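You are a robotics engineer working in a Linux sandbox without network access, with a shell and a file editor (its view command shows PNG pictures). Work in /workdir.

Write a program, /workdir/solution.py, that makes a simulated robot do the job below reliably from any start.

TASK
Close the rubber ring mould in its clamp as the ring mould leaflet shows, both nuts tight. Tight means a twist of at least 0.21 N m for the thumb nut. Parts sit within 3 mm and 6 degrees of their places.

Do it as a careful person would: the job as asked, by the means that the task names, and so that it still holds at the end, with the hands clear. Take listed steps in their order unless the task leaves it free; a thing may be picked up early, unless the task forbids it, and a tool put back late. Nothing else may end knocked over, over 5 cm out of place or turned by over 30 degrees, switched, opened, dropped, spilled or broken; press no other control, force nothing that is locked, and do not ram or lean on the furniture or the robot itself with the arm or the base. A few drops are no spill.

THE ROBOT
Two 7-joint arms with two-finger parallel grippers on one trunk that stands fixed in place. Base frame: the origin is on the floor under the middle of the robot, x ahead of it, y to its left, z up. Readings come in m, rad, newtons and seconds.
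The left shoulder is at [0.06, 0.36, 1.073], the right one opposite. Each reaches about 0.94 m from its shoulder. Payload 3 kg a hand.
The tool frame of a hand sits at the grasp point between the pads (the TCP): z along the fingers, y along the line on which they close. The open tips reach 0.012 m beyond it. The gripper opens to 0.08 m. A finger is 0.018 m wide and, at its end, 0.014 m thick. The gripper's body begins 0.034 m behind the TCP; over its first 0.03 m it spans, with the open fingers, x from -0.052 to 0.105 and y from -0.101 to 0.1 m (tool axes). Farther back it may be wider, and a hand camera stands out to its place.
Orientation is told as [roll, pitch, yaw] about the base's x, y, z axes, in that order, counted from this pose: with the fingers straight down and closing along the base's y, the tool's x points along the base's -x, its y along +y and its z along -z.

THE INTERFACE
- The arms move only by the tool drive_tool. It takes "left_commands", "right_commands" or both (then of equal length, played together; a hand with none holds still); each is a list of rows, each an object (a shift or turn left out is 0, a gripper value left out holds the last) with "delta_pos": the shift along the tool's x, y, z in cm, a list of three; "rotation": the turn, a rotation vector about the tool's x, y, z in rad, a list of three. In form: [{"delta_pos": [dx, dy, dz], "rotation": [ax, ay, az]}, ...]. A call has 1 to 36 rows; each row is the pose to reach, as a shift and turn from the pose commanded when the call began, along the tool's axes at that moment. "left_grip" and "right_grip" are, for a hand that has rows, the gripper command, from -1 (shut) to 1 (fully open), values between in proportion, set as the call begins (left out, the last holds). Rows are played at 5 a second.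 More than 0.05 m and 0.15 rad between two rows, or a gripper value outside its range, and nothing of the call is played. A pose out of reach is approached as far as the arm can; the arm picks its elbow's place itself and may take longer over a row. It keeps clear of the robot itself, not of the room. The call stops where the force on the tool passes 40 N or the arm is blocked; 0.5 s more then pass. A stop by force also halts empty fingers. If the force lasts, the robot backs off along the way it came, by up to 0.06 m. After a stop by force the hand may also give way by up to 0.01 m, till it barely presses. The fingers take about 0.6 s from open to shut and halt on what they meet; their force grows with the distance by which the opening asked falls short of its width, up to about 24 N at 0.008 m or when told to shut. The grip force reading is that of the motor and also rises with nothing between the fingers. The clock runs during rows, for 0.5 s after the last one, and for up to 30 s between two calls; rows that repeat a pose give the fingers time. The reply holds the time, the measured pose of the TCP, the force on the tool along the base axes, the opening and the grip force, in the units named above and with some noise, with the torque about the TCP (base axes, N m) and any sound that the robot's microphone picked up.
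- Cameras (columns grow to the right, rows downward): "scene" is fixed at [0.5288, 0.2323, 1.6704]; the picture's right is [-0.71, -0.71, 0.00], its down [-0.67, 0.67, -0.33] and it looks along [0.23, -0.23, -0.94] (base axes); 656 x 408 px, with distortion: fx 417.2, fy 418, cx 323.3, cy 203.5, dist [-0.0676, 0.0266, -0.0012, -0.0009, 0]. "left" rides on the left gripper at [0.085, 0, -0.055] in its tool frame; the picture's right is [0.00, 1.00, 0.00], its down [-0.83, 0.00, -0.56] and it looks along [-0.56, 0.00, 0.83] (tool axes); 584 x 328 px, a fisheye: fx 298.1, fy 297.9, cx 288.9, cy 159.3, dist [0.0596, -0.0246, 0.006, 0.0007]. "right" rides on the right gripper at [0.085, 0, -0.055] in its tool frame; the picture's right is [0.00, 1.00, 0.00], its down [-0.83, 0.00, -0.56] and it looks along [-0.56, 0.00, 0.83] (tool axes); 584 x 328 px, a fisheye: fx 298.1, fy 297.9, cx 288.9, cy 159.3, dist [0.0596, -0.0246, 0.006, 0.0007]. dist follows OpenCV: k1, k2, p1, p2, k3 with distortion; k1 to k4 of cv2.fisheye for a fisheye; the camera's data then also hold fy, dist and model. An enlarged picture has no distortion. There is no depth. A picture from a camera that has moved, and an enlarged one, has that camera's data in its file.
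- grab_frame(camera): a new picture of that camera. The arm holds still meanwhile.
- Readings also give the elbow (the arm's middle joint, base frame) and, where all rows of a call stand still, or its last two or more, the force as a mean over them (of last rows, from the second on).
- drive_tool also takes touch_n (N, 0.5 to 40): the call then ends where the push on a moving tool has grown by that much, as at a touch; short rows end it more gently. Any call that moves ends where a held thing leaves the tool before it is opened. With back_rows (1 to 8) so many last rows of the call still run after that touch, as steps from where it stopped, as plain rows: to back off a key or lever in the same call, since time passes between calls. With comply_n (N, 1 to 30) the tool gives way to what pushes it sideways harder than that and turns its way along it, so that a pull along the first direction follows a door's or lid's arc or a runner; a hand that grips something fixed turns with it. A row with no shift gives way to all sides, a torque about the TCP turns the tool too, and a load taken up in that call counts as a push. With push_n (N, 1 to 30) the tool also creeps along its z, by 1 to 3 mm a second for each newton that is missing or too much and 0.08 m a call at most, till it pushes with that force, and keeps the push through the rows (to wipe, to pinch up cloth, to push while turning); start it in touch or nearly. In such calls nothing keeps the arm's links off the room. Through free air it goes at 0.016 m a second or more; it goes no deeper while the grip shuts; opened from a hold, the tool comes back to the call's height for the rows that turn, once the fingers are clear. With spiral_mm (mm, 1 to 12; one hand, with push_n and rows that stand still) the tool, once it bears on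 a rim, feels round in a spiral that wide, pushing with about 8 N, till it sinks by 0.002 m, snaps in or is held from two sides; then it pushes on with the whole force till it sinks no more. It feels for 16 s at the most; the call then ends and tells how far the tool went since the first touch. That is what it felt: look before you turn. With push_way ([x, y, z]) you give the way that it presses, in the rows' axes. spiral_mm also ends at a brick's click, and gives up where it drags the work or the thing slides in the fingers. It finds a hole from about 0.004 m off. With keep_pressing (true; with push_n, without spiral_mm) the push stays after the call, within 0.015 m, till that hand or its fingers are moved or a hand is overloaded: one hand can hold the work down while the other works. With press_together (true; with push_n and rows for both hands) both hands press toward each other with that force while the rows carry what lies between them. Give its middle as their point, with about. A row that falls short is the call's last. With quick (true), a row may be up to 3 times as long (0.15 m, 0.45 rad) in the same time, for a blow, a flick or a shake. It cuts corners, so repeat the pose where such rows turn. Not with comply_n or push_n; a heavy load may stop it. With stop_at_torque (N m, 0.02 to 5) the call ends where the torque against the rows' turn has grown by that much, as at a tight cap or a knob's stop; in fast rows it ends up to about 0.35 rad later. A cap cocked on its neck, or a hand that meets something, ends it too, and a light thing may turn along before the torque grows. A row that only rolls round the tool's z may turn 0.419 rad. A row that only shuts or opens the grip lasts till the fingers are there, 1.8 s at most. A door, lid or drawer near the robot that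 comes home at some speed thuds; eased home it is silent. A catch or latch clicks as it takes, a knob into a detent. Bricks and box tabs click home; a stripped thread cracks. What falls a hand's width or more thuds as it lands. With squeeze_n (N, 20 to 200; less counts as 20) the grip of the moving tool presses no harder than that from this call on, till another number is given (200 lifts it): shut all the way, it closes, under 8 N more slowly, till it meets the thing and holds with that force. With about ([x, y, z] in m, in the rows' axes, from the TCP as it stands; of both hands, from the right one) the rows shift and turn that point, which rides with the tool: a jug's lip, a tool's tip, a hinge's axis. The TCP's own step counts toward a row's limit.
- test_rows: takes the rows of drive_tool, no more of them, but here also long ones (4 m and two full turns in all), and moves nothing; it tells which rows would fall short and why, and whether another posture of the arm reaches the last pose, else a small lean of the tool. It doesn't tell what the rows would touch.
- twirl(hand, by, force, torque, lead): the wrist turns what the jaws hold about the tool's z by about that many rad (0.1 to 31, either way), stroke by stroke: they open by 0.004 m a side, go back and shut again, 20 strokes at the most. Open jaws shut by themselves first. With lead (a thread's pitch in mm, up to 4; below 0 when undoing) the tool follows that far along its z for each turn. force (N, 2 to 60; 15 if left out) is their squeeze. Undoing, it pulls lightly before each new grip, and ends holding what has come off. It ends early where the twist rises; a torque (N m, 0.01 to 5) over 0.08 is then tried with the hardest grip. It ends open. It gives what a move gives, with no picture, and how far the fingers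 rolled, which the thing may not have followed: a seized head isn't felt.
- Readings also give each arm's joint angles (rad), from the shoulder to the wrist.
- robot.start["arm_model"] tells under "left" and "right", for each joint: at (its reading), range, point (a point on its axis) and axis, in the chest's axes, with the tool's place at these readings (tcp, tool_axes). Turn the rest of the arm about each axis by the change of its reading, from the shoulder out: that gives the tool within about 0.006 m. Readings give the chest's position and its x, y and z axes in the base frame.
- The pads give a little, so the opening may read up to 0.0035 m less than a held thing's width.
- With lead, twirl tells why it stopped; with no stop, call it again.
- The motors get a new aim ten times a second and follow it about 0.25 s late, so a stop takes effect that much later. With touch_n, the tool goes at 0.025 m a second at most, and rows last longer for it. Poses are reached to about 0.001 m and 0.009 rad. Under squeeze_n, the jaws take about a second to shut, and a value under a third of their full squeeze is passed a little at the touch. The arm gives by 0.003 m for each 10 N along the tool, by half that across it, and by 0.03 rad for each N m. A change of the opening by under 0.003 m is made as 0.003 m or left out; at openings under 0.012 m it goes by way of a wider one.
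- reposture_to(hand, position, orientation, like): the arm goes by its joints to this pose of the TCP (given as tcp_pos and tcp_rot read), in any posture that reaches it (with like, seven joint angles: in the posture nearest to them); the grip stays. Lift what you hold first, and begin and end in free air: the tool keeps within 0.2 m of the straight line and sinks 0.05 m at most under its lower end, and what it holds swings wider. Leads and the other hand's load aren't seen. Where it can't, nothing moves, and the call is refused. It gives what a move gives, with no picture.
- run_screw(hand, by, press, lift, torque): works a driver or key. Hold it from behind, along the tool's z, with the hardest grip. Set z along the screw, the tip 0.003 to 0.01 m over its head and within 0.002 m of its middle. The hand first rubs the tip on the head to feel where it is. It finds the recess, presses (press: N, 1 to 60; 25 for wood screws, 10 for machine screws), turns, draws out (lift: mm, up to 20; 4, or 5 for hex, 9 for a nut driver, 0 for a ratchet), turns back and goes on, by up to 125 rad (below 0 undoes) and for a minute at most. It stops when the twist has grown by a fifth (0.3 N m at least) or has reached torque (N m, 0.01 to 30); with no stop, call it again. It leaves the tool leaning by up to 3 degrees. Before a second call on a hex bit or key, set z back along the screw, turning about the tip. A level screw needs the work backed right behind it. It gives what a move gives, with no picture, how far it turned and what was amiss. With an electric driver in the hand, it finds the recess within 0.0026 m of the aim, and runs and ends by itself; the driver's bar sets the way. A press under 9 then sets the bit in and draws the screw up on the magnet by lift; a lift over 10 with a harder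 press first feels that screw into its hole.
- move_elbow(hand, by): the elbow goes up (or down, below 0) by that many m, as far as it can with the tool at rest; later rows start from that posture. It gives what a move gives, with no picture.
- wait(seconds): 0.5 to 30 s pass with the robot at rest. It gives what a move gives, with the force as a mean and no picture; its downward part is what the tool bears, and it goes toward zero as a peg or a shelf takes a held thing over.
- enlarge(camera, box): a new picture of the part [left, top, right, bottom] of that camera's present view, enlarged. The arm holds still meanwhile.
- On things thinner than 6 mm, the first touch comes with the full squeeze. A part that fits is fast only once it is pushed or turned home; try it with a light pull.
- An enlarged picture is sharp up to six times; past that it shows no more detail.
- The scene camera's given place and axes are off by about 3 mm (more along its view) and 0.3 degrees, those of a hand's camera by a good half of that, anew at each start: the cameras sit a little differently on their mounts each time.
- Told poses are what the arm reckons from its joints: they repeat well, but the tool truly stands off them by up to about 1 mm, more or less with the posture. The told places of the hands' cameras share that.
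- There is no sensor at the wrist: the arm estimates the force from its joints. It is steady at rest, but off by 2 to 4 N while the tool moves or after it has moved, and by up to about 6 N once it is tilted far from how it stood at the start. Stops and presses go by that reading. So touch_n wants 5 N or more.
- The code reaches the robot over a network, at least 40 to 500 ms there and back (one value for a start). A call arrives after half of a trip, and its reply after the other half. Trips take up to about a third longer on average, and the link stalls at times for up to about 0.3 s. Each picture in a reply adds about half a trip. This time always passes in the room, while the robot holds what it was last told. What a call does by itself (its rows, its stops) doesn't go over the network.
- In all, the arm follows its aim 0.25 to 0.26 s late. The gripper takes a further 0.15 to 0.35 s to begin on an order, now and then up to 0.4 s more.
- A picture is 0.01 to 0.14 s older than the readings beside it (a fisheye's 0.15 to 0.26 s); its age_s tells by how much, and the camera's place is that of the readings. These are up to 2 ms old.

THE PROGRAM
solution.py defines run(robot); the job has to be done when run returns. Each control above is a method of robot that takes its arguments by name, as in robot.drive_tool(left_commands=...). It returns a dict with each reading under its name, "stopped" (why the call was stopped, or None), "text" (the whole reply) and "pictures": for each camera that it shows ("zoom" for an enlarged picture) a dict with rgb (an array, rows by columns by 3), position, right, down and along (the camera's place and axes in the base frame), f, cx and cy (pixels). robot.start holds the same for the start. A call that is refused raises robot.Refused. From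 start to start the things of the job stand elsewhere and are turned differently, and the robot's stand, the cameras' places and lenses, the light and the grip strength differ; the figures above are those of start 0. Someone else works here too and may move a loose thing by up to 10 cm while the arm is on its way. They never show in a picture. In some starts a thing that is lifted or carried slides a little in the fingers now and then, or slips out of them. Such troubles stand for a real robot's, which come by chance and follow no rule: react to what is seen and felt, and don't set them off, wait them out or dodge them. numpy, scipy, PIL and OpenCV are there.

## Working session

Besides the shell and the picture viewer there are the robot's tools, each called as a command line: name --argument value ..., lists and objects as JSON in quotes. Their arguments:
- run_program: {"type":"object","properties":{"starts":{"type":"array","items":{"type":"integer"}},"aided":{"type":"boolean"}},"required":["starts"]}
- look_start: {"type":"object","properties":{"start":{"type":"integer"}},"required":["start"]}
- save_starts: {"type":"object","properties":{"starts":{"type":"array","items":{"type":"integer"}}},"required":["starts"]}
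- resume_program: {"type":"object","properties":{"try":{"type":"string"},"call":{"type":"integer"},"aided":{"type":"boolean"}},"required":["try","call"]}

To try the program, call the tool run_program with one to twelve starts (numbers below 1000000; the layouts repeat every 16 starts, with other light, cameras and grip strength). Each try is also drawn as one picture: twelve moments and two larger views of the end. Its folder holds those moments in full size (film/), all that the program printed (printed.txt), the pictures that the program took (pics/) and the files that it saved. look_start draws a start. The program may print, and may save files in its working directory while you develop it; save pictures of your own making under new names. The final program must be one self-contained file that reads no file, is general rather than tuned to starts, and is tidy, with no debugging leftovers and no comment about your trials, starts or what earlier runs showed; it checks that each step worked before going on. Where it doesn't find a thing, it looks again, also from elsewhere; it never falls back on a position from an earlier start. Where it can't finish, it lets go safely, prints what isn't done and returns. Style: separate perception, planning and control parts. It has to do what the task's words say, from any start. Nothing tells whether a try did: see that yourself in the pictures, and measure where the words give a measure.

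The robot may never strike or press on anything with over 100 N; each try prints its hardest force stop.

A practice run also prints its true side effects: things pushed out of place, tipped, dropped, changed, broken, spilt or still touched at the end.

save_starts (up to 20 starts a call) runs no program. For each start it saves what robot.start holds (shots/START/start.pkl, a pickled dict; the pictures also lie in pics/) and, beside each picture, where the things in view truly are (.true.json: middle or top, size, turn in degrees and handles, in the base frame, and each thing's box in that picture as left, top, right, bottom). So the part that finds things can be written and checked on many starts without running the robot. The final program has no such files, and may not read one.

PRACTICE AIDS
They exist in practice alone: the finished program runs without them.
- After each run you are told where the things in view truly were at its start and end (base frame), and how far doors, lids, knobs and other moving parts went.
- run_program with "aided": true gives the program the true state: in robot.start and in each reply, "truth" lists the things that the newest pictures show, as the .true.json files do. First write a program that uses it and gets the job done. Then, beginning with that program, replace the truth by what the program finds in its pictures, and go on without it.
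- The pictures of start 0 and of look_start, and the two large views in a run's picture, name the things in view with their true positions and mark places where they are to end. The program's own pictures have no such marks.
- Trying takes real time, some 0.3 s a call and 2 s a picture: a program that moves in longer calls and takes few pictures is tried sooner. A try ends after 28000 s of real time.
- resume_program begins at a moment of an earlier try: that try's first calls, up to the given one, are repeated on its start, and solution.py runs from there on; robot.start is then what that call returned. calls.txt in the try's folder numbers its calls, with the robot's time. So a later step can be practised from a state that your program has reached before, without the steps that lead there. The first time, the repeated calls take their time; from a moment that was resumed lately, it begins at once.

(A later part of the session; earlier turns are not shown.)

run_program --starts '[3,24,14,23,18,27,22,29]' --aided true

```text
start 3: the program ran to its end; ended at 1450 s after 618 calls; force stops 1, the hardest at 44 N; side effects: none; picture: runs/079_start3/film.png
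truly, at the start (base frame, m): mould clamp middle [0.559, -0.043, 0.776], turned 38.0 degrees; yellow mould half middle [0.479, 0.184, 0.748], turned -167.0 degrees; pink mould half middle [0.632, -0.213, 0.748], turned 62.0 degrees; pressure plate middle [0.608, 0.179, 0.744], turned 179.0 degrees; slim brass core middle [0.396, -0.037, 0.751], turned -170.0 degrees; stout brass core middle [0.689, -0.122, 0.751], turned 23.0 degrees; brass sprue bush middle [0.703, -0.001, 0.757], turned 166.0 degrees; thumb nut middle [0.564, 0.09, 0.747], turned 109.0 degrees; thumb nut middle [0.519, -0.217, 0.747], turned 164.0 degrees; bush block middle [0.67, 0.09, 0.75], turned -90.0 degrees; black case middle [0.53, 0.26, 0.749], turned -94.0 degrees; orange case middle [0.62, 0.255, 0.749], turned -82.0 degrees; white card box right front ear middle [0.483, 0.342, 0.741], turned to -0.0 degrees (shut 90.0, open 0.0); white card box right side middle [0.568, 0.342, 0.741], turned to 0.0 degrees (shut 90.0, open 0.0); white card box right back ear middle [0.651, 0.342, 0.741], turned to 0.0 degrees (shut 90.0, open 0.0)
truly, at the end (base frame, m): mould clamp middle [0.559, -0.043, 0.776], turned 38.0 degrees; yellow mould half middle [0.56, -0.044, 0.76], turned 38.0 degrees; pink mould half middle [0.56, -0.044, 0.776], turned 39.0 degrees; pressure plate middle [0.559, -0.043, 0.788], turned 38.0 degrees; slim brass core middle [0.547, -0.055, 0.771], turned 97.0 degrees; stout brass core middle [0.572, -0.034, 0.771], turned 16.0 degrees; brass sprue bush middle [0.633, -0.011, 0.754], turned 73.0 degrees; thumb nut middle [0.515, -0.078, 0.807], turned 113.0 degrees; thumb nut middle [0.603, -0.009, 0.807], turned 119.0 degrees; bush block middle [0.67, 0.09, 0.75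], turned -90.0 degrees; ring mould leaflet middle [0.909, -0.01, 0.873], turned -71.0 degrees; orange case middle [0.62, 0.255, 0.749], turned -82.0 degrees; black case middle [0.53, 0.26, 0.749], turned -94.0 degrees; white card box inner wall middle [0.436, 0.45, 0.741], turned to 0.0 degrees (shut 90.0, open 0.0); white card box wall top middle [0.46, 0.45, 0.741], turned to -0.0 degrees (shut 90.0, open 0.0); white card box front wall middle [0.485, 0.45, 0.741], turned to -0.0 degrees (shut 90.0, open 0.0)
truly, parts that move: white card box right front ear turns from 90 (shut) to 0 (open) degrees: -0 at the start, -0 to -0 on the way, -0 at the end; white card box right side turns from 90 (shut) to 0 (open) degrees: 0 at the start, 0 to 0 on the way, 0 at the end; white card box right back ear turns from 90 (shut) to 0 (open) degrees: 0 at the start, 0 to 0 on the way, 0 at the end; white card box inner wall turns from 90 (shut) to 0 (open) degrees: 0 at the start, 0 to 0 on the way, 0 at the end; white card box wall top turns from 90 (shut) to 0 (open) degrees: -0 at the start, -0 to -0 on the way, -0 at the end; white card box front wall turns from 90 (shut) to 0 (open) degrees: -0 at the start, -0 to -0 on the way, -0 at the end; white card box left front ear turns from 90 (shut) to 0 (open) degrees: -0 at the start, -0 to -0 on the way, -0 at the end; white card box right lid wing turns from 90 (shut) to 0 (open) degrees: 0 at the start, 0 to 0 on the way, 0 at the end
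63 Set back: the part slipped out of the fingers.
117 Set back: the part slipped out of the fingers.
203 Set back: the part slipped out of the fingers.
232 Set back: the fingers did not close on the thumb nut.
266 Set back: the fingers did not close on the thumb nut.
297 Set back: the fingers did not close on the thumb nut.
398 Set back: the part slipped out of the fingers.
464 Set back: the part slipped out of the fingers.
502 Set back: the sprue bush cannot be brought to its place.
541 Set back: the sprue bush cannot be brought to its place.
579 Set back: the sprue bush cannot be brought to its place.
618 Set back: the sprue bush cannot be brought to its place.
618 EXC KeyboardInterrupt('stuck')

start 24: the program ran to its end; ended at 1351 s after 562 calls; force stops 0; side effects: none; picture: runs/079_start24/film.png
truly, at the start (base frame, m): mould clamp middle [0.567, 0.009, 0.776], turned -114.0 degrees; yellow mould half middle [0.711, 0.236, 0.748], turned -19.0 degrees; pink mould half middle [0.714, -0.097, 0.748], turned -52.0 degrees; pressure plate middle [0.414, 0.083, 0.744], turned 80.0 degrees; slim brass core middle [0.707, 0.05, 0.751], turned -46.0 degrees; stout brass core middle [0.462, -0.139, 0.751], turned 25.0 degrees; brass sprue bush middle [0.637, -0.117, 0.757], turned -92.0 degrees; thumb nut middle [0.417, -0.087, 0.747], turned 27.0 degrees; thumb nut middle [0.575, -0.171, 0.747], turned -150.0 degrees; orange case middle [0.62, 0.305, 0.749], turned -82.0 degrees; black case middle [0.53, 0.31, 0.749], turned -94.0 degrees; bush block middle [0.67, 0.14, 0.75], turned -90.0 degrees; white card box right back ear middle [0.651, 0.392, 0.741], turned to 0.0 degrees (shut 90.0, open 0.0); white card box right side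 middle [0.568, 0.392, 0.741], turned to 0.0 degrees (shut 90.0, open 0.0); white card box right lid wing middle [0.732, 0.402, 0.741], turned to 0.0 degrees (shut 90.0, open 0.0); white card box right front ear middle [0.483, 0.392, 0.741], turned to -0.0 degrees (shut 90.0, open 0.0)
truly, at the end (base frame, m): mould clamp middle [0.568, 0.009, 0.776], turned -113.0 degrees; yellow mould half middle [0.568, 0.009, 0.76], turned -113.0 degrees; pink mould half middle [0.568, 0.008, 0.776], turned -114.0 degrees; pressure plate middle [0.568, 0.009, 0.788], turned 67.0 degrees; slim brass core middle [0.575, 0.024, 0.771], turned -60.0 degrees; stout brass core middle [0.562, -0.006, 0.771], turned 22.0 degrees; brass sprue bush middle [0.553, 0.014, 0.789], turned 157.0 degrees; thumb nut middle [0.59, 0.06, 0.807], turned 52.0 degrees; thumb nut middle [0.545, -0.043, 0.807], turned -157.0 degrees; white card box inner wall middle [0.436, 0.5, 0.741], turned to 0.0 degrees (shut 90.0, open 0.0); white card box wall top middle [0.46, 0.5, 0.741], turned to -0.0 degrees (shut 90.0, open 0.0); white card box front wall middle [0.485, 0.5, 0.741], turned to -0.0 degrees (shut 90.0, open 0.0); white card box right front ear middle [0.483, 0.392, 0.741], turned to -0.0 degrees (shut 90.0, open 0.0); white card box left front ear middle [0.483, 0.608, 0.741], turned to -0.0 degrees (shut 90.0, open 0.0); white card box middle [0.568, 0.5, 0.741], turned -90.0 degrees; white card box right side middle [0.568, 0.392, 0.741], turned to 0.0 degrees (shut 90.0, open 0.0)
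truly, parts that move: white card box right back ear turns from 90 (shut) to 0 (open) degrees: 0 at the start, 0 to 0 on the way, 0 at the end; white card box right side turns from 90 (shut) to 0 (open) degrees: 0 at the start, 0 to 0 on the way, 0 at the end; white card box right lid wing turns from 90 (shut) to 0 (open) degrees: 0 at the start, 0 to 0 on the way, 0 at the end; white card box right front ear turns from 90 (shut) to 0 (open) degrees: -0 at the start, -0 to -0 on the way, -0 at the end; white card box inner wall turns from 90 (shut) to 0 (open) degrees: 0 at the start, 0 to 0 on the way, 0 at the end; white card box wall top turns from 90 (shut) to 0 (open) degrees: -0 at the start, -0 to -0 on the way, -0 at the end; white card box front wall turns from 90 (shut) to 0 (open) degrees: -0 at the start, -0 to -0 on the way, -0 at the end; white card box left front ear turns from 90 (shut) to 0 (open) degrees: -0 at the start, -0 to -0 on the way, -0 at the end
78 Set back: the part slipped out of the fingers.
133 Set back: the part slipped out of the fingers.
229 Set back: the part slipped out of the fingers.
322 Set back: the part slipped out of the fingers.
371 Set back: the part slipped out of the fingers.
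433 Set back: the left hand met something on its way.
472 Set back: the left hand met something on its way.
562 The mould is closed and both nuts are tight.

start 14: the program ran to its end; ended at 1181 s after 556 calls; force stops 0; side effects: none; picture: runs/079_start14/film.png
truly, at the start (base frame, m): mould clamp middle [0.63, -0.084, 0.776], turned -90.0 degrees; yellow mould half middle [0.559, 0.101, 0.748], turned 46.0 degrees; pink mould half middle [0.694, -0.223, 0.748], turned -54.0 degrees; pressure plate middle [0.472, -0.291, 0.744], turned 8.0 degrees; slim brass core middle [0.71, -0.025, 0.751], turned -26.0 degrees; stout brass core middle [0.766, -0.081, 0.751], turned -162.0 degrees; brass sprue bush middle [0.434, 0.136, 0.757], turned -38.0 degrees; thumb nut middle [0.513, -0.054, 0.747], turned -27.0 degrees; thumb nut middle [0.514, -0.142, 0.747], turned 94.0 degrees; black case middle [0.53, 0.21, 0.749], turned -94.0 degrees; orange case middle [0.62, 0.205, 0.749], turned -82.0 degrees; white card box right side middle [0.568, 0.292, 0.741], turned to 0.0 degrees (shut 90.0, open 0.0); white card box right back ear middle [0.651, 0.292, 0.741], turned to 0.0 degrees (shut 90.0, open 0.0); white card box right front ear middle [0.483, 0.292, 0.741], turned to -0.0 degrees (shut 90.0, open 0.0); white card box middle [0.568, 0.4, 0.741], turned -90.0 degrees; white card box right lid wing middle [0.732, 0.302, 0.741], turned to 0.0 degrees (shut 90.0, open 0.0)
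truly, at the end (base frame, m): mould clamp middle [0.63, -0.084, 0.776], turned -90.0 degrees; yellow mould half middle [0.631, -0.084, 0.76], turned -90.0 degrees; pink mould half middle [0.631, -0.085, 0.776], turned -90.0 degrees; pressure plate middle [0.631, -0.085, 0.788], turned 90.0 degrees; slim brass core middle [0.631, -0.068, 0.771], turned -123.0 degrees; stout brass core middle [0.63, -0.101, 0.771], turned -170.0 degrees; brass sprue bush middle [0.614, -0.085, 0.789], turned -50.0 degrees; thumb nut middle [0.63, -0.028, 0.807], turned -4.0 degrees; thumb nut middle [0.63, -0.14, 0.807], turned -97.0 degrees; white card box left front ear middle [0.483, 0.508, 0.741], turned to -0.0 degrees (shut 90.0, open 0.0); white card box inner wall middle [0.436, 0.4, 0.741], turned to 0.0 degrees (shut 90.0, open 0.0); white card box wall top middle [0.46, 0.4, 0.741], turned to -0.0 degrees (shut 90.0, open 0.0); white card box front wall middle [0.485, 0.4, 0.741], turned to -0.0 degrees (shut 90.0, open 0.0); red case middle [0.53, 0.59, 0.749], turned -85.0 degrees; white card box left side middle [0.568, 0.508, 0.741], turned to 0.0 degrees (shut 90.0, open 0.0); white card box middle [0.568, 0.4, 0.741], turned -90.0 degrees
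truly, parts that move: white card box right side turns from 90 (shut) to 0 (open) degrees: 0 at the start, 0 to 0 on the way, 0 at the end; white card box right back ear turns from 90 (shut) to 0 (open) degrees: 0 at the start, 0 to 0 on the way, 0 at the end; white card box right front ear turns from 90 (shut) to 0 (open) degrees: -0 at the start, -0 to -0 on the way, -0 at the end; white card box right lid wing turns from 90 (shut) to 0 (open) degrees: 0 at the start, 0 to 0 on the way, 0 at the end; white card box left front ear turns from 90 (shut) to 0 (open) degrees: -0 at the start, -0 to -0 on the way, -0 at the end; white card box inner wall turns from 90 (shut) to 0 (open) degrees: 0 at the start, 0 to 0 on the way, 0 at the end; white card box wall top turns from 90 (shut) to 0 (open) degrees: -0 at the start, -0 to -0 on the way, -0 at the end; white card box front wall turns from 90 (shut) to 0 (open) degrees: -0 at the start, -0 to -0 on the way, -0 at the end
46 Set back: the part slipped out of the fingers.
80 Set back: the yellow mould half is not where it was.
148 Set back: the part slipped out of the fingers.
198 Set back: the part slipped out of the fingers.
336 Set back: the part slipped out of the fingers.
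367 Set back: the part slipped out of the fingers.
468 Set back: the part slipped out of the fingers.
502 Set back: the part slipped out of the fingers.
556 The mould is closed and both nuts are tight.

start 23: the program ran to its end; ended at 1144 s after 477 calls; force stops 1, the hardest at 40 N; side effects: none; picture: runs/079_start23/film.png
truly, at the start (base frame, m): mould clamp middle [0.688, 0.02, 0.776], turned -165.0 degrees; yellow mould half middle [0.543, -0.004, 0.748], turned 15.0 degrees; pink mould half middle [0.62, -0.116, 0.748], turned -41.0 degrees; pressure plate middle [0.475, 0.147, 0.744], turned -81.0 degrees; slim brass core middle [0.458, 0.262, 0.751], turned -91.0 degrees; stout brass core middle [0.543, -0.119, 0.751], turned 146.0 degrees; brass sprue bush middle [0.71, 0.204, 0.757], turned 140.0 degrees; thumb nut middle [0.471, -0.136, 0.747], turned -5.0 degrees; thumb nut middle [0.745, -0.182, 0.747], turned 157.0 degrees; black case middle [0.53, 0.31, 0.749], turned -94.0 degrees; white card box right front ear middle [0.483, 0.392, 0.741], turned to -0.0 degrees (shut 90.0, open 0.0); orange case middle [0.62, 0.305, 0.749], turned -82.0 degrees; white card box right side middle [0.568, 0.392, 0.741], turned to 0.0 degrees (shut 90.0, open 0.0); white card box right back ear middle [0.651, 0.392, 0.741], turned to 0.0 degrees (shut 90.0, open 0.0); white card box front wall middle [0.485, 0.5, 0.741], turned to -0.0 degrees (shut 90.0, open 0.0); white card box wall top middle [0.46, 0.5, 0.741], turned to -0.0 degrees (shut 90.0, open 0.0)
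truly, at the end (base frame, m): mould clamp middle [0.688, 0.02, 0.776], turned -165.0 degrees; yellow mould half middle [0.688, 0.02, 0.76], turned -165.0 degrees; pink mould half middle [0.689, 0.021, 0.776], turned -165.0 degrees; pressure plate middle [0.689, 0.021, 0.788], turned -165.0 degrees; slim brass core middle [0.705, 0.025, 0.771], turned 25.0 degrees; stout brass core middle [0.673, 0.017, 0.771], turned 152.0 degrees; brass sprue bush middle [0.685, 0.038, 0.789], turned 139.0 degrees; thumb nut middle [0.742, 0.035, 0.807], turned 49.0 degrees; thumb nut middle [0.634, 0.006, 0.807], turned 158.0 degrees; white card box inner wall middle [0.436, 0.5, 0.741], turned to 0.0 degrees (shut 90.0, open 0.0); white card box wall top middle [0.46, 0.5, 0.741], turned to -0.0 degrees (shut 90.0, open 0.0); white card box front wall middle [0.485, 0.5, 0.741], turned to -0.0 degrees (shut 90.0, open 0.0); white card box left front ear middle [0.483, 0.608, 0.741], turned to -0.0 degrees (shut 90.0, open 0.0); white card box right front ear middle [0.483, 0.392, 0.741], turned to -0.0 degrees (shut 90.0, open 0.0); white card box middle [0.568, 0.5, 0.741], turned -90.0 degrees; white card box left side middle [0.568, 0.608, 0.741], turned to 0.0 degrees (shut 90.0, open 0.0)
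truly, parts that move: white card box right front ear turns from 90 (shut) to 0 (open) degrees: -0 at the start, -0 to -0 on the way, -0 at the end; white card box right side turns from 90 (shut) to 0 (open) degrees: 0 at the start, 0 to 0 on the way, 0 at the end; white card box right back ear turns from 90 (shut) to 0 (open) degrees: 0 at the start, 0 to 0 on the way, 0 at the end; white card box front wall turns from 90 (shut) to 0 (open) degrees: -0 at the start, -0 to -0 on the way, -0 at the end; white card box wall top turns from 90 (shut) to 0 (open) degrees: -0 at the start, -0 to -0 on the way, -0 at the end; white card box inner wall turns from 90 (shut) to 0 (open) degrees: 0 at the start, 0 to 0 on the way, 0 at the end; white card box left front ear turns from 90 (shut) to 0 (open) degrees: -0 at the start, -0 to -0 on the way, -0 at the end; white card box left side turns from 90 (shut) to 0 (open) degrees: 0 at the start, 0 to 0 on the way, 0 at the end
67 Set back: the part slipped out of the fingers.
136 Set back: the part slipped out of the fingers.
170 Planning anew: the slim core lies otherwise than was planned for.
273 Set back: the part slipped out of the fingers.
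323 Set back: the part slipped out of the fingers.
429 Set back: the part slipped out of the fingers.
477 The mould is closed and both nuts are tight.

start 18: the program ran to its end; ended at 827 s after 296 calls; force stops 0; side effects: none; picture: runs/079_start18/film.png
truly, at the start (base frame, m): mould clamp middle [0.579, 0.035, 0.776], turned 106.0 degrees; yellow mould half middle [0.528, 0.251, 0.748], turned -147.0 degrees; pink mould half middle [0.561, -0.114, 0.748], turned 122.0 degrees; pressure plate middle [0.429, 0.04, 0.744], turned -86.0 degrees; slim brass core middle [0.694, 0.099, 0.751], turned -44.0 degrees; stout brass core middle [0.678, -0.107, 0.751], turned -40.0 degrees; brass sprue bush middle [0.689, 0.057, 0.757], turned -16.0 degrees; thumb nut middle [0.472, -0.084, 0.747], turned 164.0 degrees; thumb nut middle [0.445, 0.262, 0.747], turned -129.0 degrees; black case middle [0.53, 0.36, 0.749], turned -94.0 degrees; orange case middle [0.62, 0.355, 0.749], turned -82.0 degrees; white card box right front ear middle [0.483, 0.442, 0.741], turned to -0.0 degrees (shut 90.0, open 0.0); white card box right side middle [0.568, 0.442, 0.741], turned to 0.0 degrees (shut 90.0, open 0.0); bush block middle [0.67, 0.19, 0.75], turned -90.0 degrees; white card box right back ear middle [0.651, 0.442, 0.741], turned to 0.0 degrees (shut 90.0, open 0.0); white card box front wall middle [0.485, 0.55, 0.741], turned to -0.0 degrees (shut 90.0, open 0.0)
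truly, at the end (base frame, m): mould clamp middle [0.579, 0.035, 0.776], turned 106.0 degrees; yellow mould half middle [0.58, 0.036, 0.76], turned 106.0 degrees; pink mould half middle [0.561, -0.114, 0.748], turned 122.0 degrees; pressure plate middle [0.429, 0.04, 0.744], turned -86.0 degrees; slim brass core middle [0.561, 0.035, 0.779], turned -8.0 degrees; stout brass core middle [0.576, 0.052, 0.771], turned -35.0 degrees; brass sprue bush middle [0.689, 0.057, 0.757], turned -16.0 degrees; thumb nut middle [0.472, -0.084, 0.747], turned 164.0 degrees; thumb nut middle [0.445, 0.262, 0.747], turned -129.0 degrees; bush block middle [0.67, 0.19, 0.75], turned -90.0 degrees; ring mould leaflet middle [0.881, 0.103, 0.873], turned -84.0 degrees; black case middle [0.53, 0.36, 0.749], turned -94.0 degrees; orange case middle [0.62, 0.355, 0.749], turned -82.0 degrees
truly, parts that move: white card box right front ear turns from 90 (shut) to 0 (open) degrees: -0 at the start, -0 to -0 on the way, -0 at the end; white card box right side turns from 90 (shut) to 0 (open) degrees: 0 at the start, 0 to 0 on the way, 0 at the end; white card box right back ear turns from 90 (shut) to 0 (open) degrees: 0 at the start, 0 to 0 on the way, 0 at the end; white card box front wall turns from 90 (shut) to 0 (open) degrees: -0 at the start, -0 to -0 on the way, -0 at the end; white card box inner wall turns from 90 (shut) to 0 (open) degrees: 0 at the start, 0 to 0 on the way, 0 at the end; white card box wall top turns from 90 (shut) to 0 (open) degrees: -0 at the start, -0 to -0 on the way, -0 at the end; white card box left front ear turns from 90 (shut) to 0 (open) degrees: -0 at the start, -0 to -0 on the way, -0 at the end; white card box right lid wing turns from 90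 (shut) to 0 (open) degrees: 0 at the start, 0 to 0 on the way, 0 at the end
67 Set back: the part slipped out of the fingers.
121 Set back: the part slipped out of the fingers.
168 Set back: the slim core cannot be brought to its place.
212 Set back: the slim core cannot be brought to its place.
260 Set back: the slim core is not where it was.
296 Set back: the slim core cannot be brought to its place.
296 EXC KeyboardInterrupt('stuck')

start 27: the program ran to its end; ended at 772 s after 340 calls; force stops 0; side effects: none; picture: runs/079_start27/film.png
truly, at the start (base frame, m): mould clamp middle [0.683, -0.018, 0.776], turned -99.0 degrees; yellow mould half middle [0.725, 0.226, 0.748], turned -105.0 degrees; pink mould half middle [0.76, -0.159, 0.748], turned -155.0 degrees; pressure plate middle [0.501, 0.021, 0.744], turned -76.0 degrees; slim brass core middle [0.571, 0.056, 0.751], turned -108.0 degrees; stout brass core middle [0.615, 0.206, 0.751], turned 99.0 degrees; brass sprue bush middle [0.513, -0.034, 0.757], turned -54.0 degrees; thumb nut middle [0.509, -0.197, 0.747], turned 155.0 degrees; thumb nut middle [0.586, -0.044, 0.747], turned 154.0 degrees; black case middle [0.58, 0.31, 0.749], turned -94.0 degrees; orange case middle [0.67, 0.305, 0.749], turned -82.0 degrees; bush block middle [0.72, 0.14, 0.75], turned -90.0 degrees; white card box right front ear middle [0.533, 0.392, 0.741], turned to -0.0 degrees (shut 90.0, open 0.0); white card box right side middle [0.618, 0.392, 0.741], turned to 0.0 degrees (shut 90.0, open 0.0); white card box right back ear middle [0.701, 0.392, 0.741], turned to 0.0 degrees (shut 90.0, open 0.0); white card box front wall middle [0.535, 0.5, 0.741], turned to -0.0 degrees (shut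 90.0, open 0.0)
truly, at the end (base frame, m): mould clamp middle [0.683, -0.018, 0.776], turned -99.0 degrees; yellow mould half middle [0.683, -0.019, 0.76], turned -99.0 degrees; pink mould half middle [0.683, -0.019, 0.776], turned -99.0 degrees; pressure plate middle [0.683, -0.018, 0.788], turned -99.0 degrees; slim brass core middle [0.686, -0.002, 0.771], turned -91.0 degrees; stout brass core middle [0.68, -0.035, 0.771], turned 103.0 degrees; brass sprue bush middle [0.513, -0.093, 0.757], turned -54.0 degrees; thumb nut middle [0.509, -0.197, 0.747], turned 155.0 degrees; thumb nut middle [0.586, -0.044, 0.747], turned 154.0 degrees; bush block middle [0.72, 0.14, 0.75], turned -90.0 degrees; ring mould leaflet middle [0.922, 0.041, 0.873], turned -89.0 degrees; orange case middle [0.67, 0.305, 0.749], turned -82.0 degrees; black case middle [0.58, 0.31, 0.749], turned -94.0 degrees; white card box right side middle [0.618, 0.392, 0.741], turned to 0.0 degrees (shut 90.0, open 0.0); white card box right back ear middle [0.701, 0.392, 0.741], turned to 0.0 degrees (shut 90.0, open 0.0); white card box right front ear middle [0.533, 0.392, 0.741], turned to -0.0 degrees (shut 90.0, open 0.0)
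truly, parts that move: white card box right front ear turns from 90 (shut) to 0 (open) degrees: -0 at the start, -0 to -0 on the way, -0 at the end; white card box right side turns from 90 (shut) to 0 (open) degrees: 0 at the start, 0 to 0 on the way, 0 at the end; white card box right back ear turns from 90 (shut) to 0 (open) degrees: 0 at the start, 0 to 0 on the way, 0 at the end; white card box front wall turns from 90 (shut) to 0 (open) degrees: -0 at the start, -0 to -0 on the way, -0 at the end; white card box inner wall turns from 90 (shut) to 0 (open) degrees: 0 at the start, 0 to 0 on the way, 0 at the end; white card box wall top turns from 90 (shut) to 0 (open) degrees: -0 at the start, -0 to -0 on the way, -0 at the end; white card box left front ear turns from 90 (shut) to 0 (open) degrees: -0 at the start, -0 to -0 on the way, -0 at the end; white card box left side turns from 90 (shut) to 0 (open) degrees: 0 at the start, 0 to 0 on the way, 0 at the end
93 Set back: the part slipped out of the fingers.
146 Set back: the part slipped out of the fingers.
229 Set back: the part slipped out of the fingers.
258 Set back: the clamp is not where it was.
284 Set back: the clamp is not where it was.
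313 Set back: the clamp is not where it was.
340 Set back: the clamp is not where it was.
340 EXC KeyboardInterrupt('stuck')

start 22: the program ran to its end; ended at 1172 s after 491 calls; force stops 0; side effects: none; picture: runs/079_start22/film.png
truly, at the start (base frame, m): mould clamp middle [0.759, -0.02, 0.776], turned -164.0 degrees; yellow mould half middle [0.795, -0.171, 0.748], turned -78.0 degrees; pink mould half middle [0.602, -0.073, 0.748], turned 81.0 degrees; pressure plate middle [0.513, -0.064, 0.744], turned 102.0 degrees; slim brass core middle [0.578, 0.089, 0.751], turned 96.0 degrees; stout brass core middle [0.642, 0.057, 0.751], turned 145.0 degrees; brass sprue bush middle [0.87, 0.13, 0.757], turned -90.0 degrees; thumb nut middle [0.711, -0.238, 0.747], turned -47.0 degrees; thumb nut middle [0.545, -0.212, 0.747], turned -30.0 degrees; black case middle [0.63, 0.26, 0.749], turned -94.0 degrees; white card box right front ear middle [0.583, 0.342, 0.741], turned to -0.0 degrees (shut 90.0, open 0.0); white card box right side middle [0.668, 0.342, 0.741], turned to 0.0 degrees (shut 90.0, open 0.0); orange case middle [0.72, 0.255, 0.749], turned -82.0 degrees; white card box right back ear middle [0.751, 0.342, 0.741], turned to 0.0 degrees (shut 90.0, open 0.0); white card box front wall middle [0.585, 0.45, 0.741], turned to -0.0 degrees (shut 90.0, open 0.0); white card box wall top middle [0.56, 0.45, 0.741], turned to -0.0 degrees (shut 90.0, open 0.0)
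truly, at the end (base frame, m): mould clamp middle [0.713, -0.074, 0.776], turned -112.0 degrees; yellow mould half middle [0.714, -0.073, 0.76], turned -112.0 degrees; pink mould half middle [0.715, -0.074, 0.776], turned -112.0 degrees; pressure plate middle [0.714, -0.073, 0.788], turned 68.0 degrees; slim brass core middle [0.721, -0.057, 0.771], turned 102.0 degrees; stout brass core middle [0.708, -0.088, 0.771], turned 147.0 degrees; brass sprue bush middle [0.699, -0.067, 0.789], turned -51.0 degrees; thumb nut middle [0.692, -0.126, 0.807], turned 164.0 degrees; thumb nut middle [0.734, -0.022, 0.807], turned -165.0 degrees; white card box inner wall middle [0.536, 0.45, 0.741], turned to 0.0 degrees (shut 90.0, open 0.0); white card box wall top middle [0.56, 0.45, 0.741], turned to -0.0 degrees (shut 90.0, open 0.0); white card box left front ear middle [0.583, 0.558, 0.741], turned to -0.0 degrees (shut 90.0, open 0.0); white card box front wall middle [0.585, 0.45, 0.741], turned to -0.0 degrees (shut 90.0, open 0.0); white card box right front ear middle [0.583, 0.342, 0.741], turned to -0.0 degrees (shut 90.0, open 0.0); red case middle [0.63, 0.64, 0.749], turned -85.0 degrees; white card box middle [0.668, 0.45, 0.741], turned -90.0 degrees
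truly, parts that move: white card box right front ear turns from 90 (shut) to 0 (open) degrees: -0 at the start, -0 to -0 on the way, -0 at the end; white card box right side turns from 90 (shut) to 0 (open) degrees: 0 at the start, 0 to 0 on the way, 0 at the end; white card box right back ear turns from 90 (shut) to 0 (open) degrees: 0 at the start, 0 to 0 on the way, 0 at the end; white card box front wall turns from 90 (shut) to 0 (open) degrees: -0 at the start, -0 to -0 on the way, -0 at the end; white card box wall top turns from 90 (shut) to 0 (open) degrees: -0 at the start, -0 to -0 on the way, -0 at the end; white card box inner wall turns from 90 (shut) to 0 (open) degrees: 0 at the start, 0 to 0 on the way, 0 at the end; white card box left front ear turns from 90 (shut) to 0 (open) degrees: -0 at the start, -0 to -0 on the way, -0 at the end; white card box right lid wing turns from 90 (shut) to 0 (open) degrees: 0 at the start, 0 to 0 on the way, 0 at the end
96 Set back: the part slipped out of the fingers.
151 Set back: the part slipped out of the fingers.
225 Set back: the pressure plate is not where it was.
274 Set back: the part slipped out of the fingers.
337 Set back: the part slipped out of the fingers.
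389 Set back: the part slipped out of the fingers.
491 The mould is closed and both nuts are tight.

start 29: the program ran to its end; ended at 735 s after 349 calls; force stops 0; side effects: none; picture: runs/079_start29/film.png
truly, at the start (base frame, m): mould clamp middle [0.695, 0.005, 0.776], turned -99.0 degrees; yellow mould half middle [0.746, 0.225, 0.748], turned -159.0 degrees; pink mould half middle [0.792, -0.131, 0.748], turned -94.0 degrees; pressure plate middle [0.516, 0.187, 0.744], turned 107.0 degrees; slim brass core middle [0.615, 0.149, 0.751], turned -56.0 degrees; stout brass core middle [0.527, -0.107, 0.751], turned -22.0 degrees; brass sprue bush middle [0.711, 0.153, 0.757], turned 134.0 degrees; thumb nut middle [0.817, -0.029, 0.747], turned 23.0 degrees; thumb nut middle [0.573, -0.001, 0.747], turned -131.0 degrees; black case middle [0.63, 0.31, 0.749], turned -94.0 degrees; orange case middle [0.72, 0.305, 0.749], turned -82.0 degrees; white card box right front ear middle [0.583, 0.392, 0.741], turned to -0.0 degrees (shut 90.0, open 0.0); white card box right side middle [0.668, 0.392, 0.741], turned to 0.0 degrees (shut 90.0, open 0.0); white card box right back ear middle [0.751, 0.392, 0.741], turned to 0.0 degrees (shut 90.0, open 0.0); white card box front wall middle [0.585, 0.5, 0.741], turned to -0.0 degrees (shut 90.0, open 0.0); white card box wall top middle [0.56, 0.5, 0.741], turned to -0.0 degrees (shut 90.0, open 0.0)
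truly, at the end (base frame, m): mould clamp middle [0.695, 0.004, 0.776], turned -99.0 degrees; yellow mould half middle [0.696, 0.005, 0.76], turned -99.0 degrees; pink mould half middle [0.696, 0.004, 0.776], turned -100.0 degrees; pressure plate middle [0.695, 0.004, 0.788], turned 81.0 degrees; slim brass core middle [0.699, 0.021, 0.771], turned 108.0 degrees; stout brass core middle [0.693, -0.012, 0.771], turned -33.0 degrees; brass sprue bush middle [0.679, 0.007, 0.789], turned 136.0 degrees; thumb nut middle [0.686, -0.051, 0.807], turned -21.0 degrees; thumb nut middle [0.704, 0.06, 0.807], turned -130.0 degrees; white card box inner wall middle [0.536, 0.5, 0.741], turned to 0.0 degrees (shut 90.0, open 0.0); white card box wall top middle [0.56, 0.5, 0.741], turned to -0.0 degrees (shut 90.0, open 0.0); white card box front wall middle [0.585, 0.5, 0.741], turned to -0.0 degrees (shut 90.0, open 0.0); white card box right front ear middle [0.583, 0.392, 0.741], turned to -0.0 degrees (shut 90.0, open 0.0); white card box left front ear middle [0.583, 0.608, 0.741], turned to -0.0 degrees (shut 90.0, open 0.0); white card box middle [0.668, 0.5, 0.741], turned -90.0 degrees
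truly, parts that move: white card box right front ear turns from 90 (shut) to 0 (open) degrees: -0 at the start, -0 to -0 on the way, -0 at the end; white card box right side turns from 90 (shut) to 0 (open) degrees: 0 at the start, 0 to 0 on the way, 0 at the end; white card box right back ear turns from 90 (shut) to 0 (open) degrees: 0 at the start, 0 to 0 on the way, 0 at the end; white card box front wall turns from 90 (shut) to 0 (open) degrees: -0 at the start, -0 to -0 on the way, -0 at the end; white card box wall top turns from 90 (shut) to 0 (open) degrees: -0 at the start, -0 to -0 on the way, -0 at the end; white card box inner wall turns from 90 (shut) to 0 (open) degrees: 0 at the start, 0 to 0 on the way, 0 at the end; white card box left front ear turns from 90 (shut) to 0 (open) degrees: -0 at the start, -0 to -0 on the way, -0 at the end; white card box right lid wing turns from 90 (shut) to 0 (open) degrees: 0 at the start, 0 to 0 on the way, 0 at the end
76 Set back: the part slipped out of the fingers.
131 Set back: the part slipped out of the fingers.
212 Set back: the part slipped out of the fingers.
265 Set back: the part slipped out of the fingers.
300 Set back: the part slipped out of the fingers.
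349 The mould is closed and both nuts are tight.
```

```bash
cd /workdir; ls; ls src; wc -l src/*.py; cat build.sh; cat lg.sh
```

```text
__pycache__
build.sh
bushlog.py
chaos.py
dev_collect.py
dev_hook.py
dev_survey.py
dims.py
dims2.py
dl.py
ed.py
ev.sh
exp.sh
explib.py
fv.py
grid.py
lg.sh
mont.py
mv.sh
nt.sh
pics
pk.sh
resume.py
runs
shots
solution.py
src
start0
surv.py
sv.py
v
00_head.py
10_geometry.py
20_shapes.py
30_fit.py
35_find.py
36_astray.py
38_scene.py
45_arm.py
47_plan.py
48_views.py
50_hand.py
60_job.py
    23 src/00_head.py
   185 src/10_geometry.py
   151 src/20_shapes.py
   247 src/30_fit.py
   207 src/35_find.py
    90 src/36_astray.py
   317 src/38_scene.py
    79 src/45_arm.py
   558 src/47_plan.py
    51 src/48_views.py
   208 src/50_hand.py
   509 src/60_job.py
  2625 total
#!/bin/bash
cd /workdir
cat src/*.py > solution.py
if [ "$1" != final ]; then cat dev_hook.py >> solution.py; fi
python -m py_compile solution.py
#!/bin/bash
# usage: lg.sh run from-call [to-call]
awk -v a=$2 -v b=${3:-9999} '$1+0>=a && $1+0<=b && $1 ~ /^[0-9]+$/ || /Trouble|Lost|Error/' runs/$1/log.txt | sed "s/drive_tool //;s/ mould half//;s/'//g;s/  */ /g" | cut -c1-${W:-200}
```

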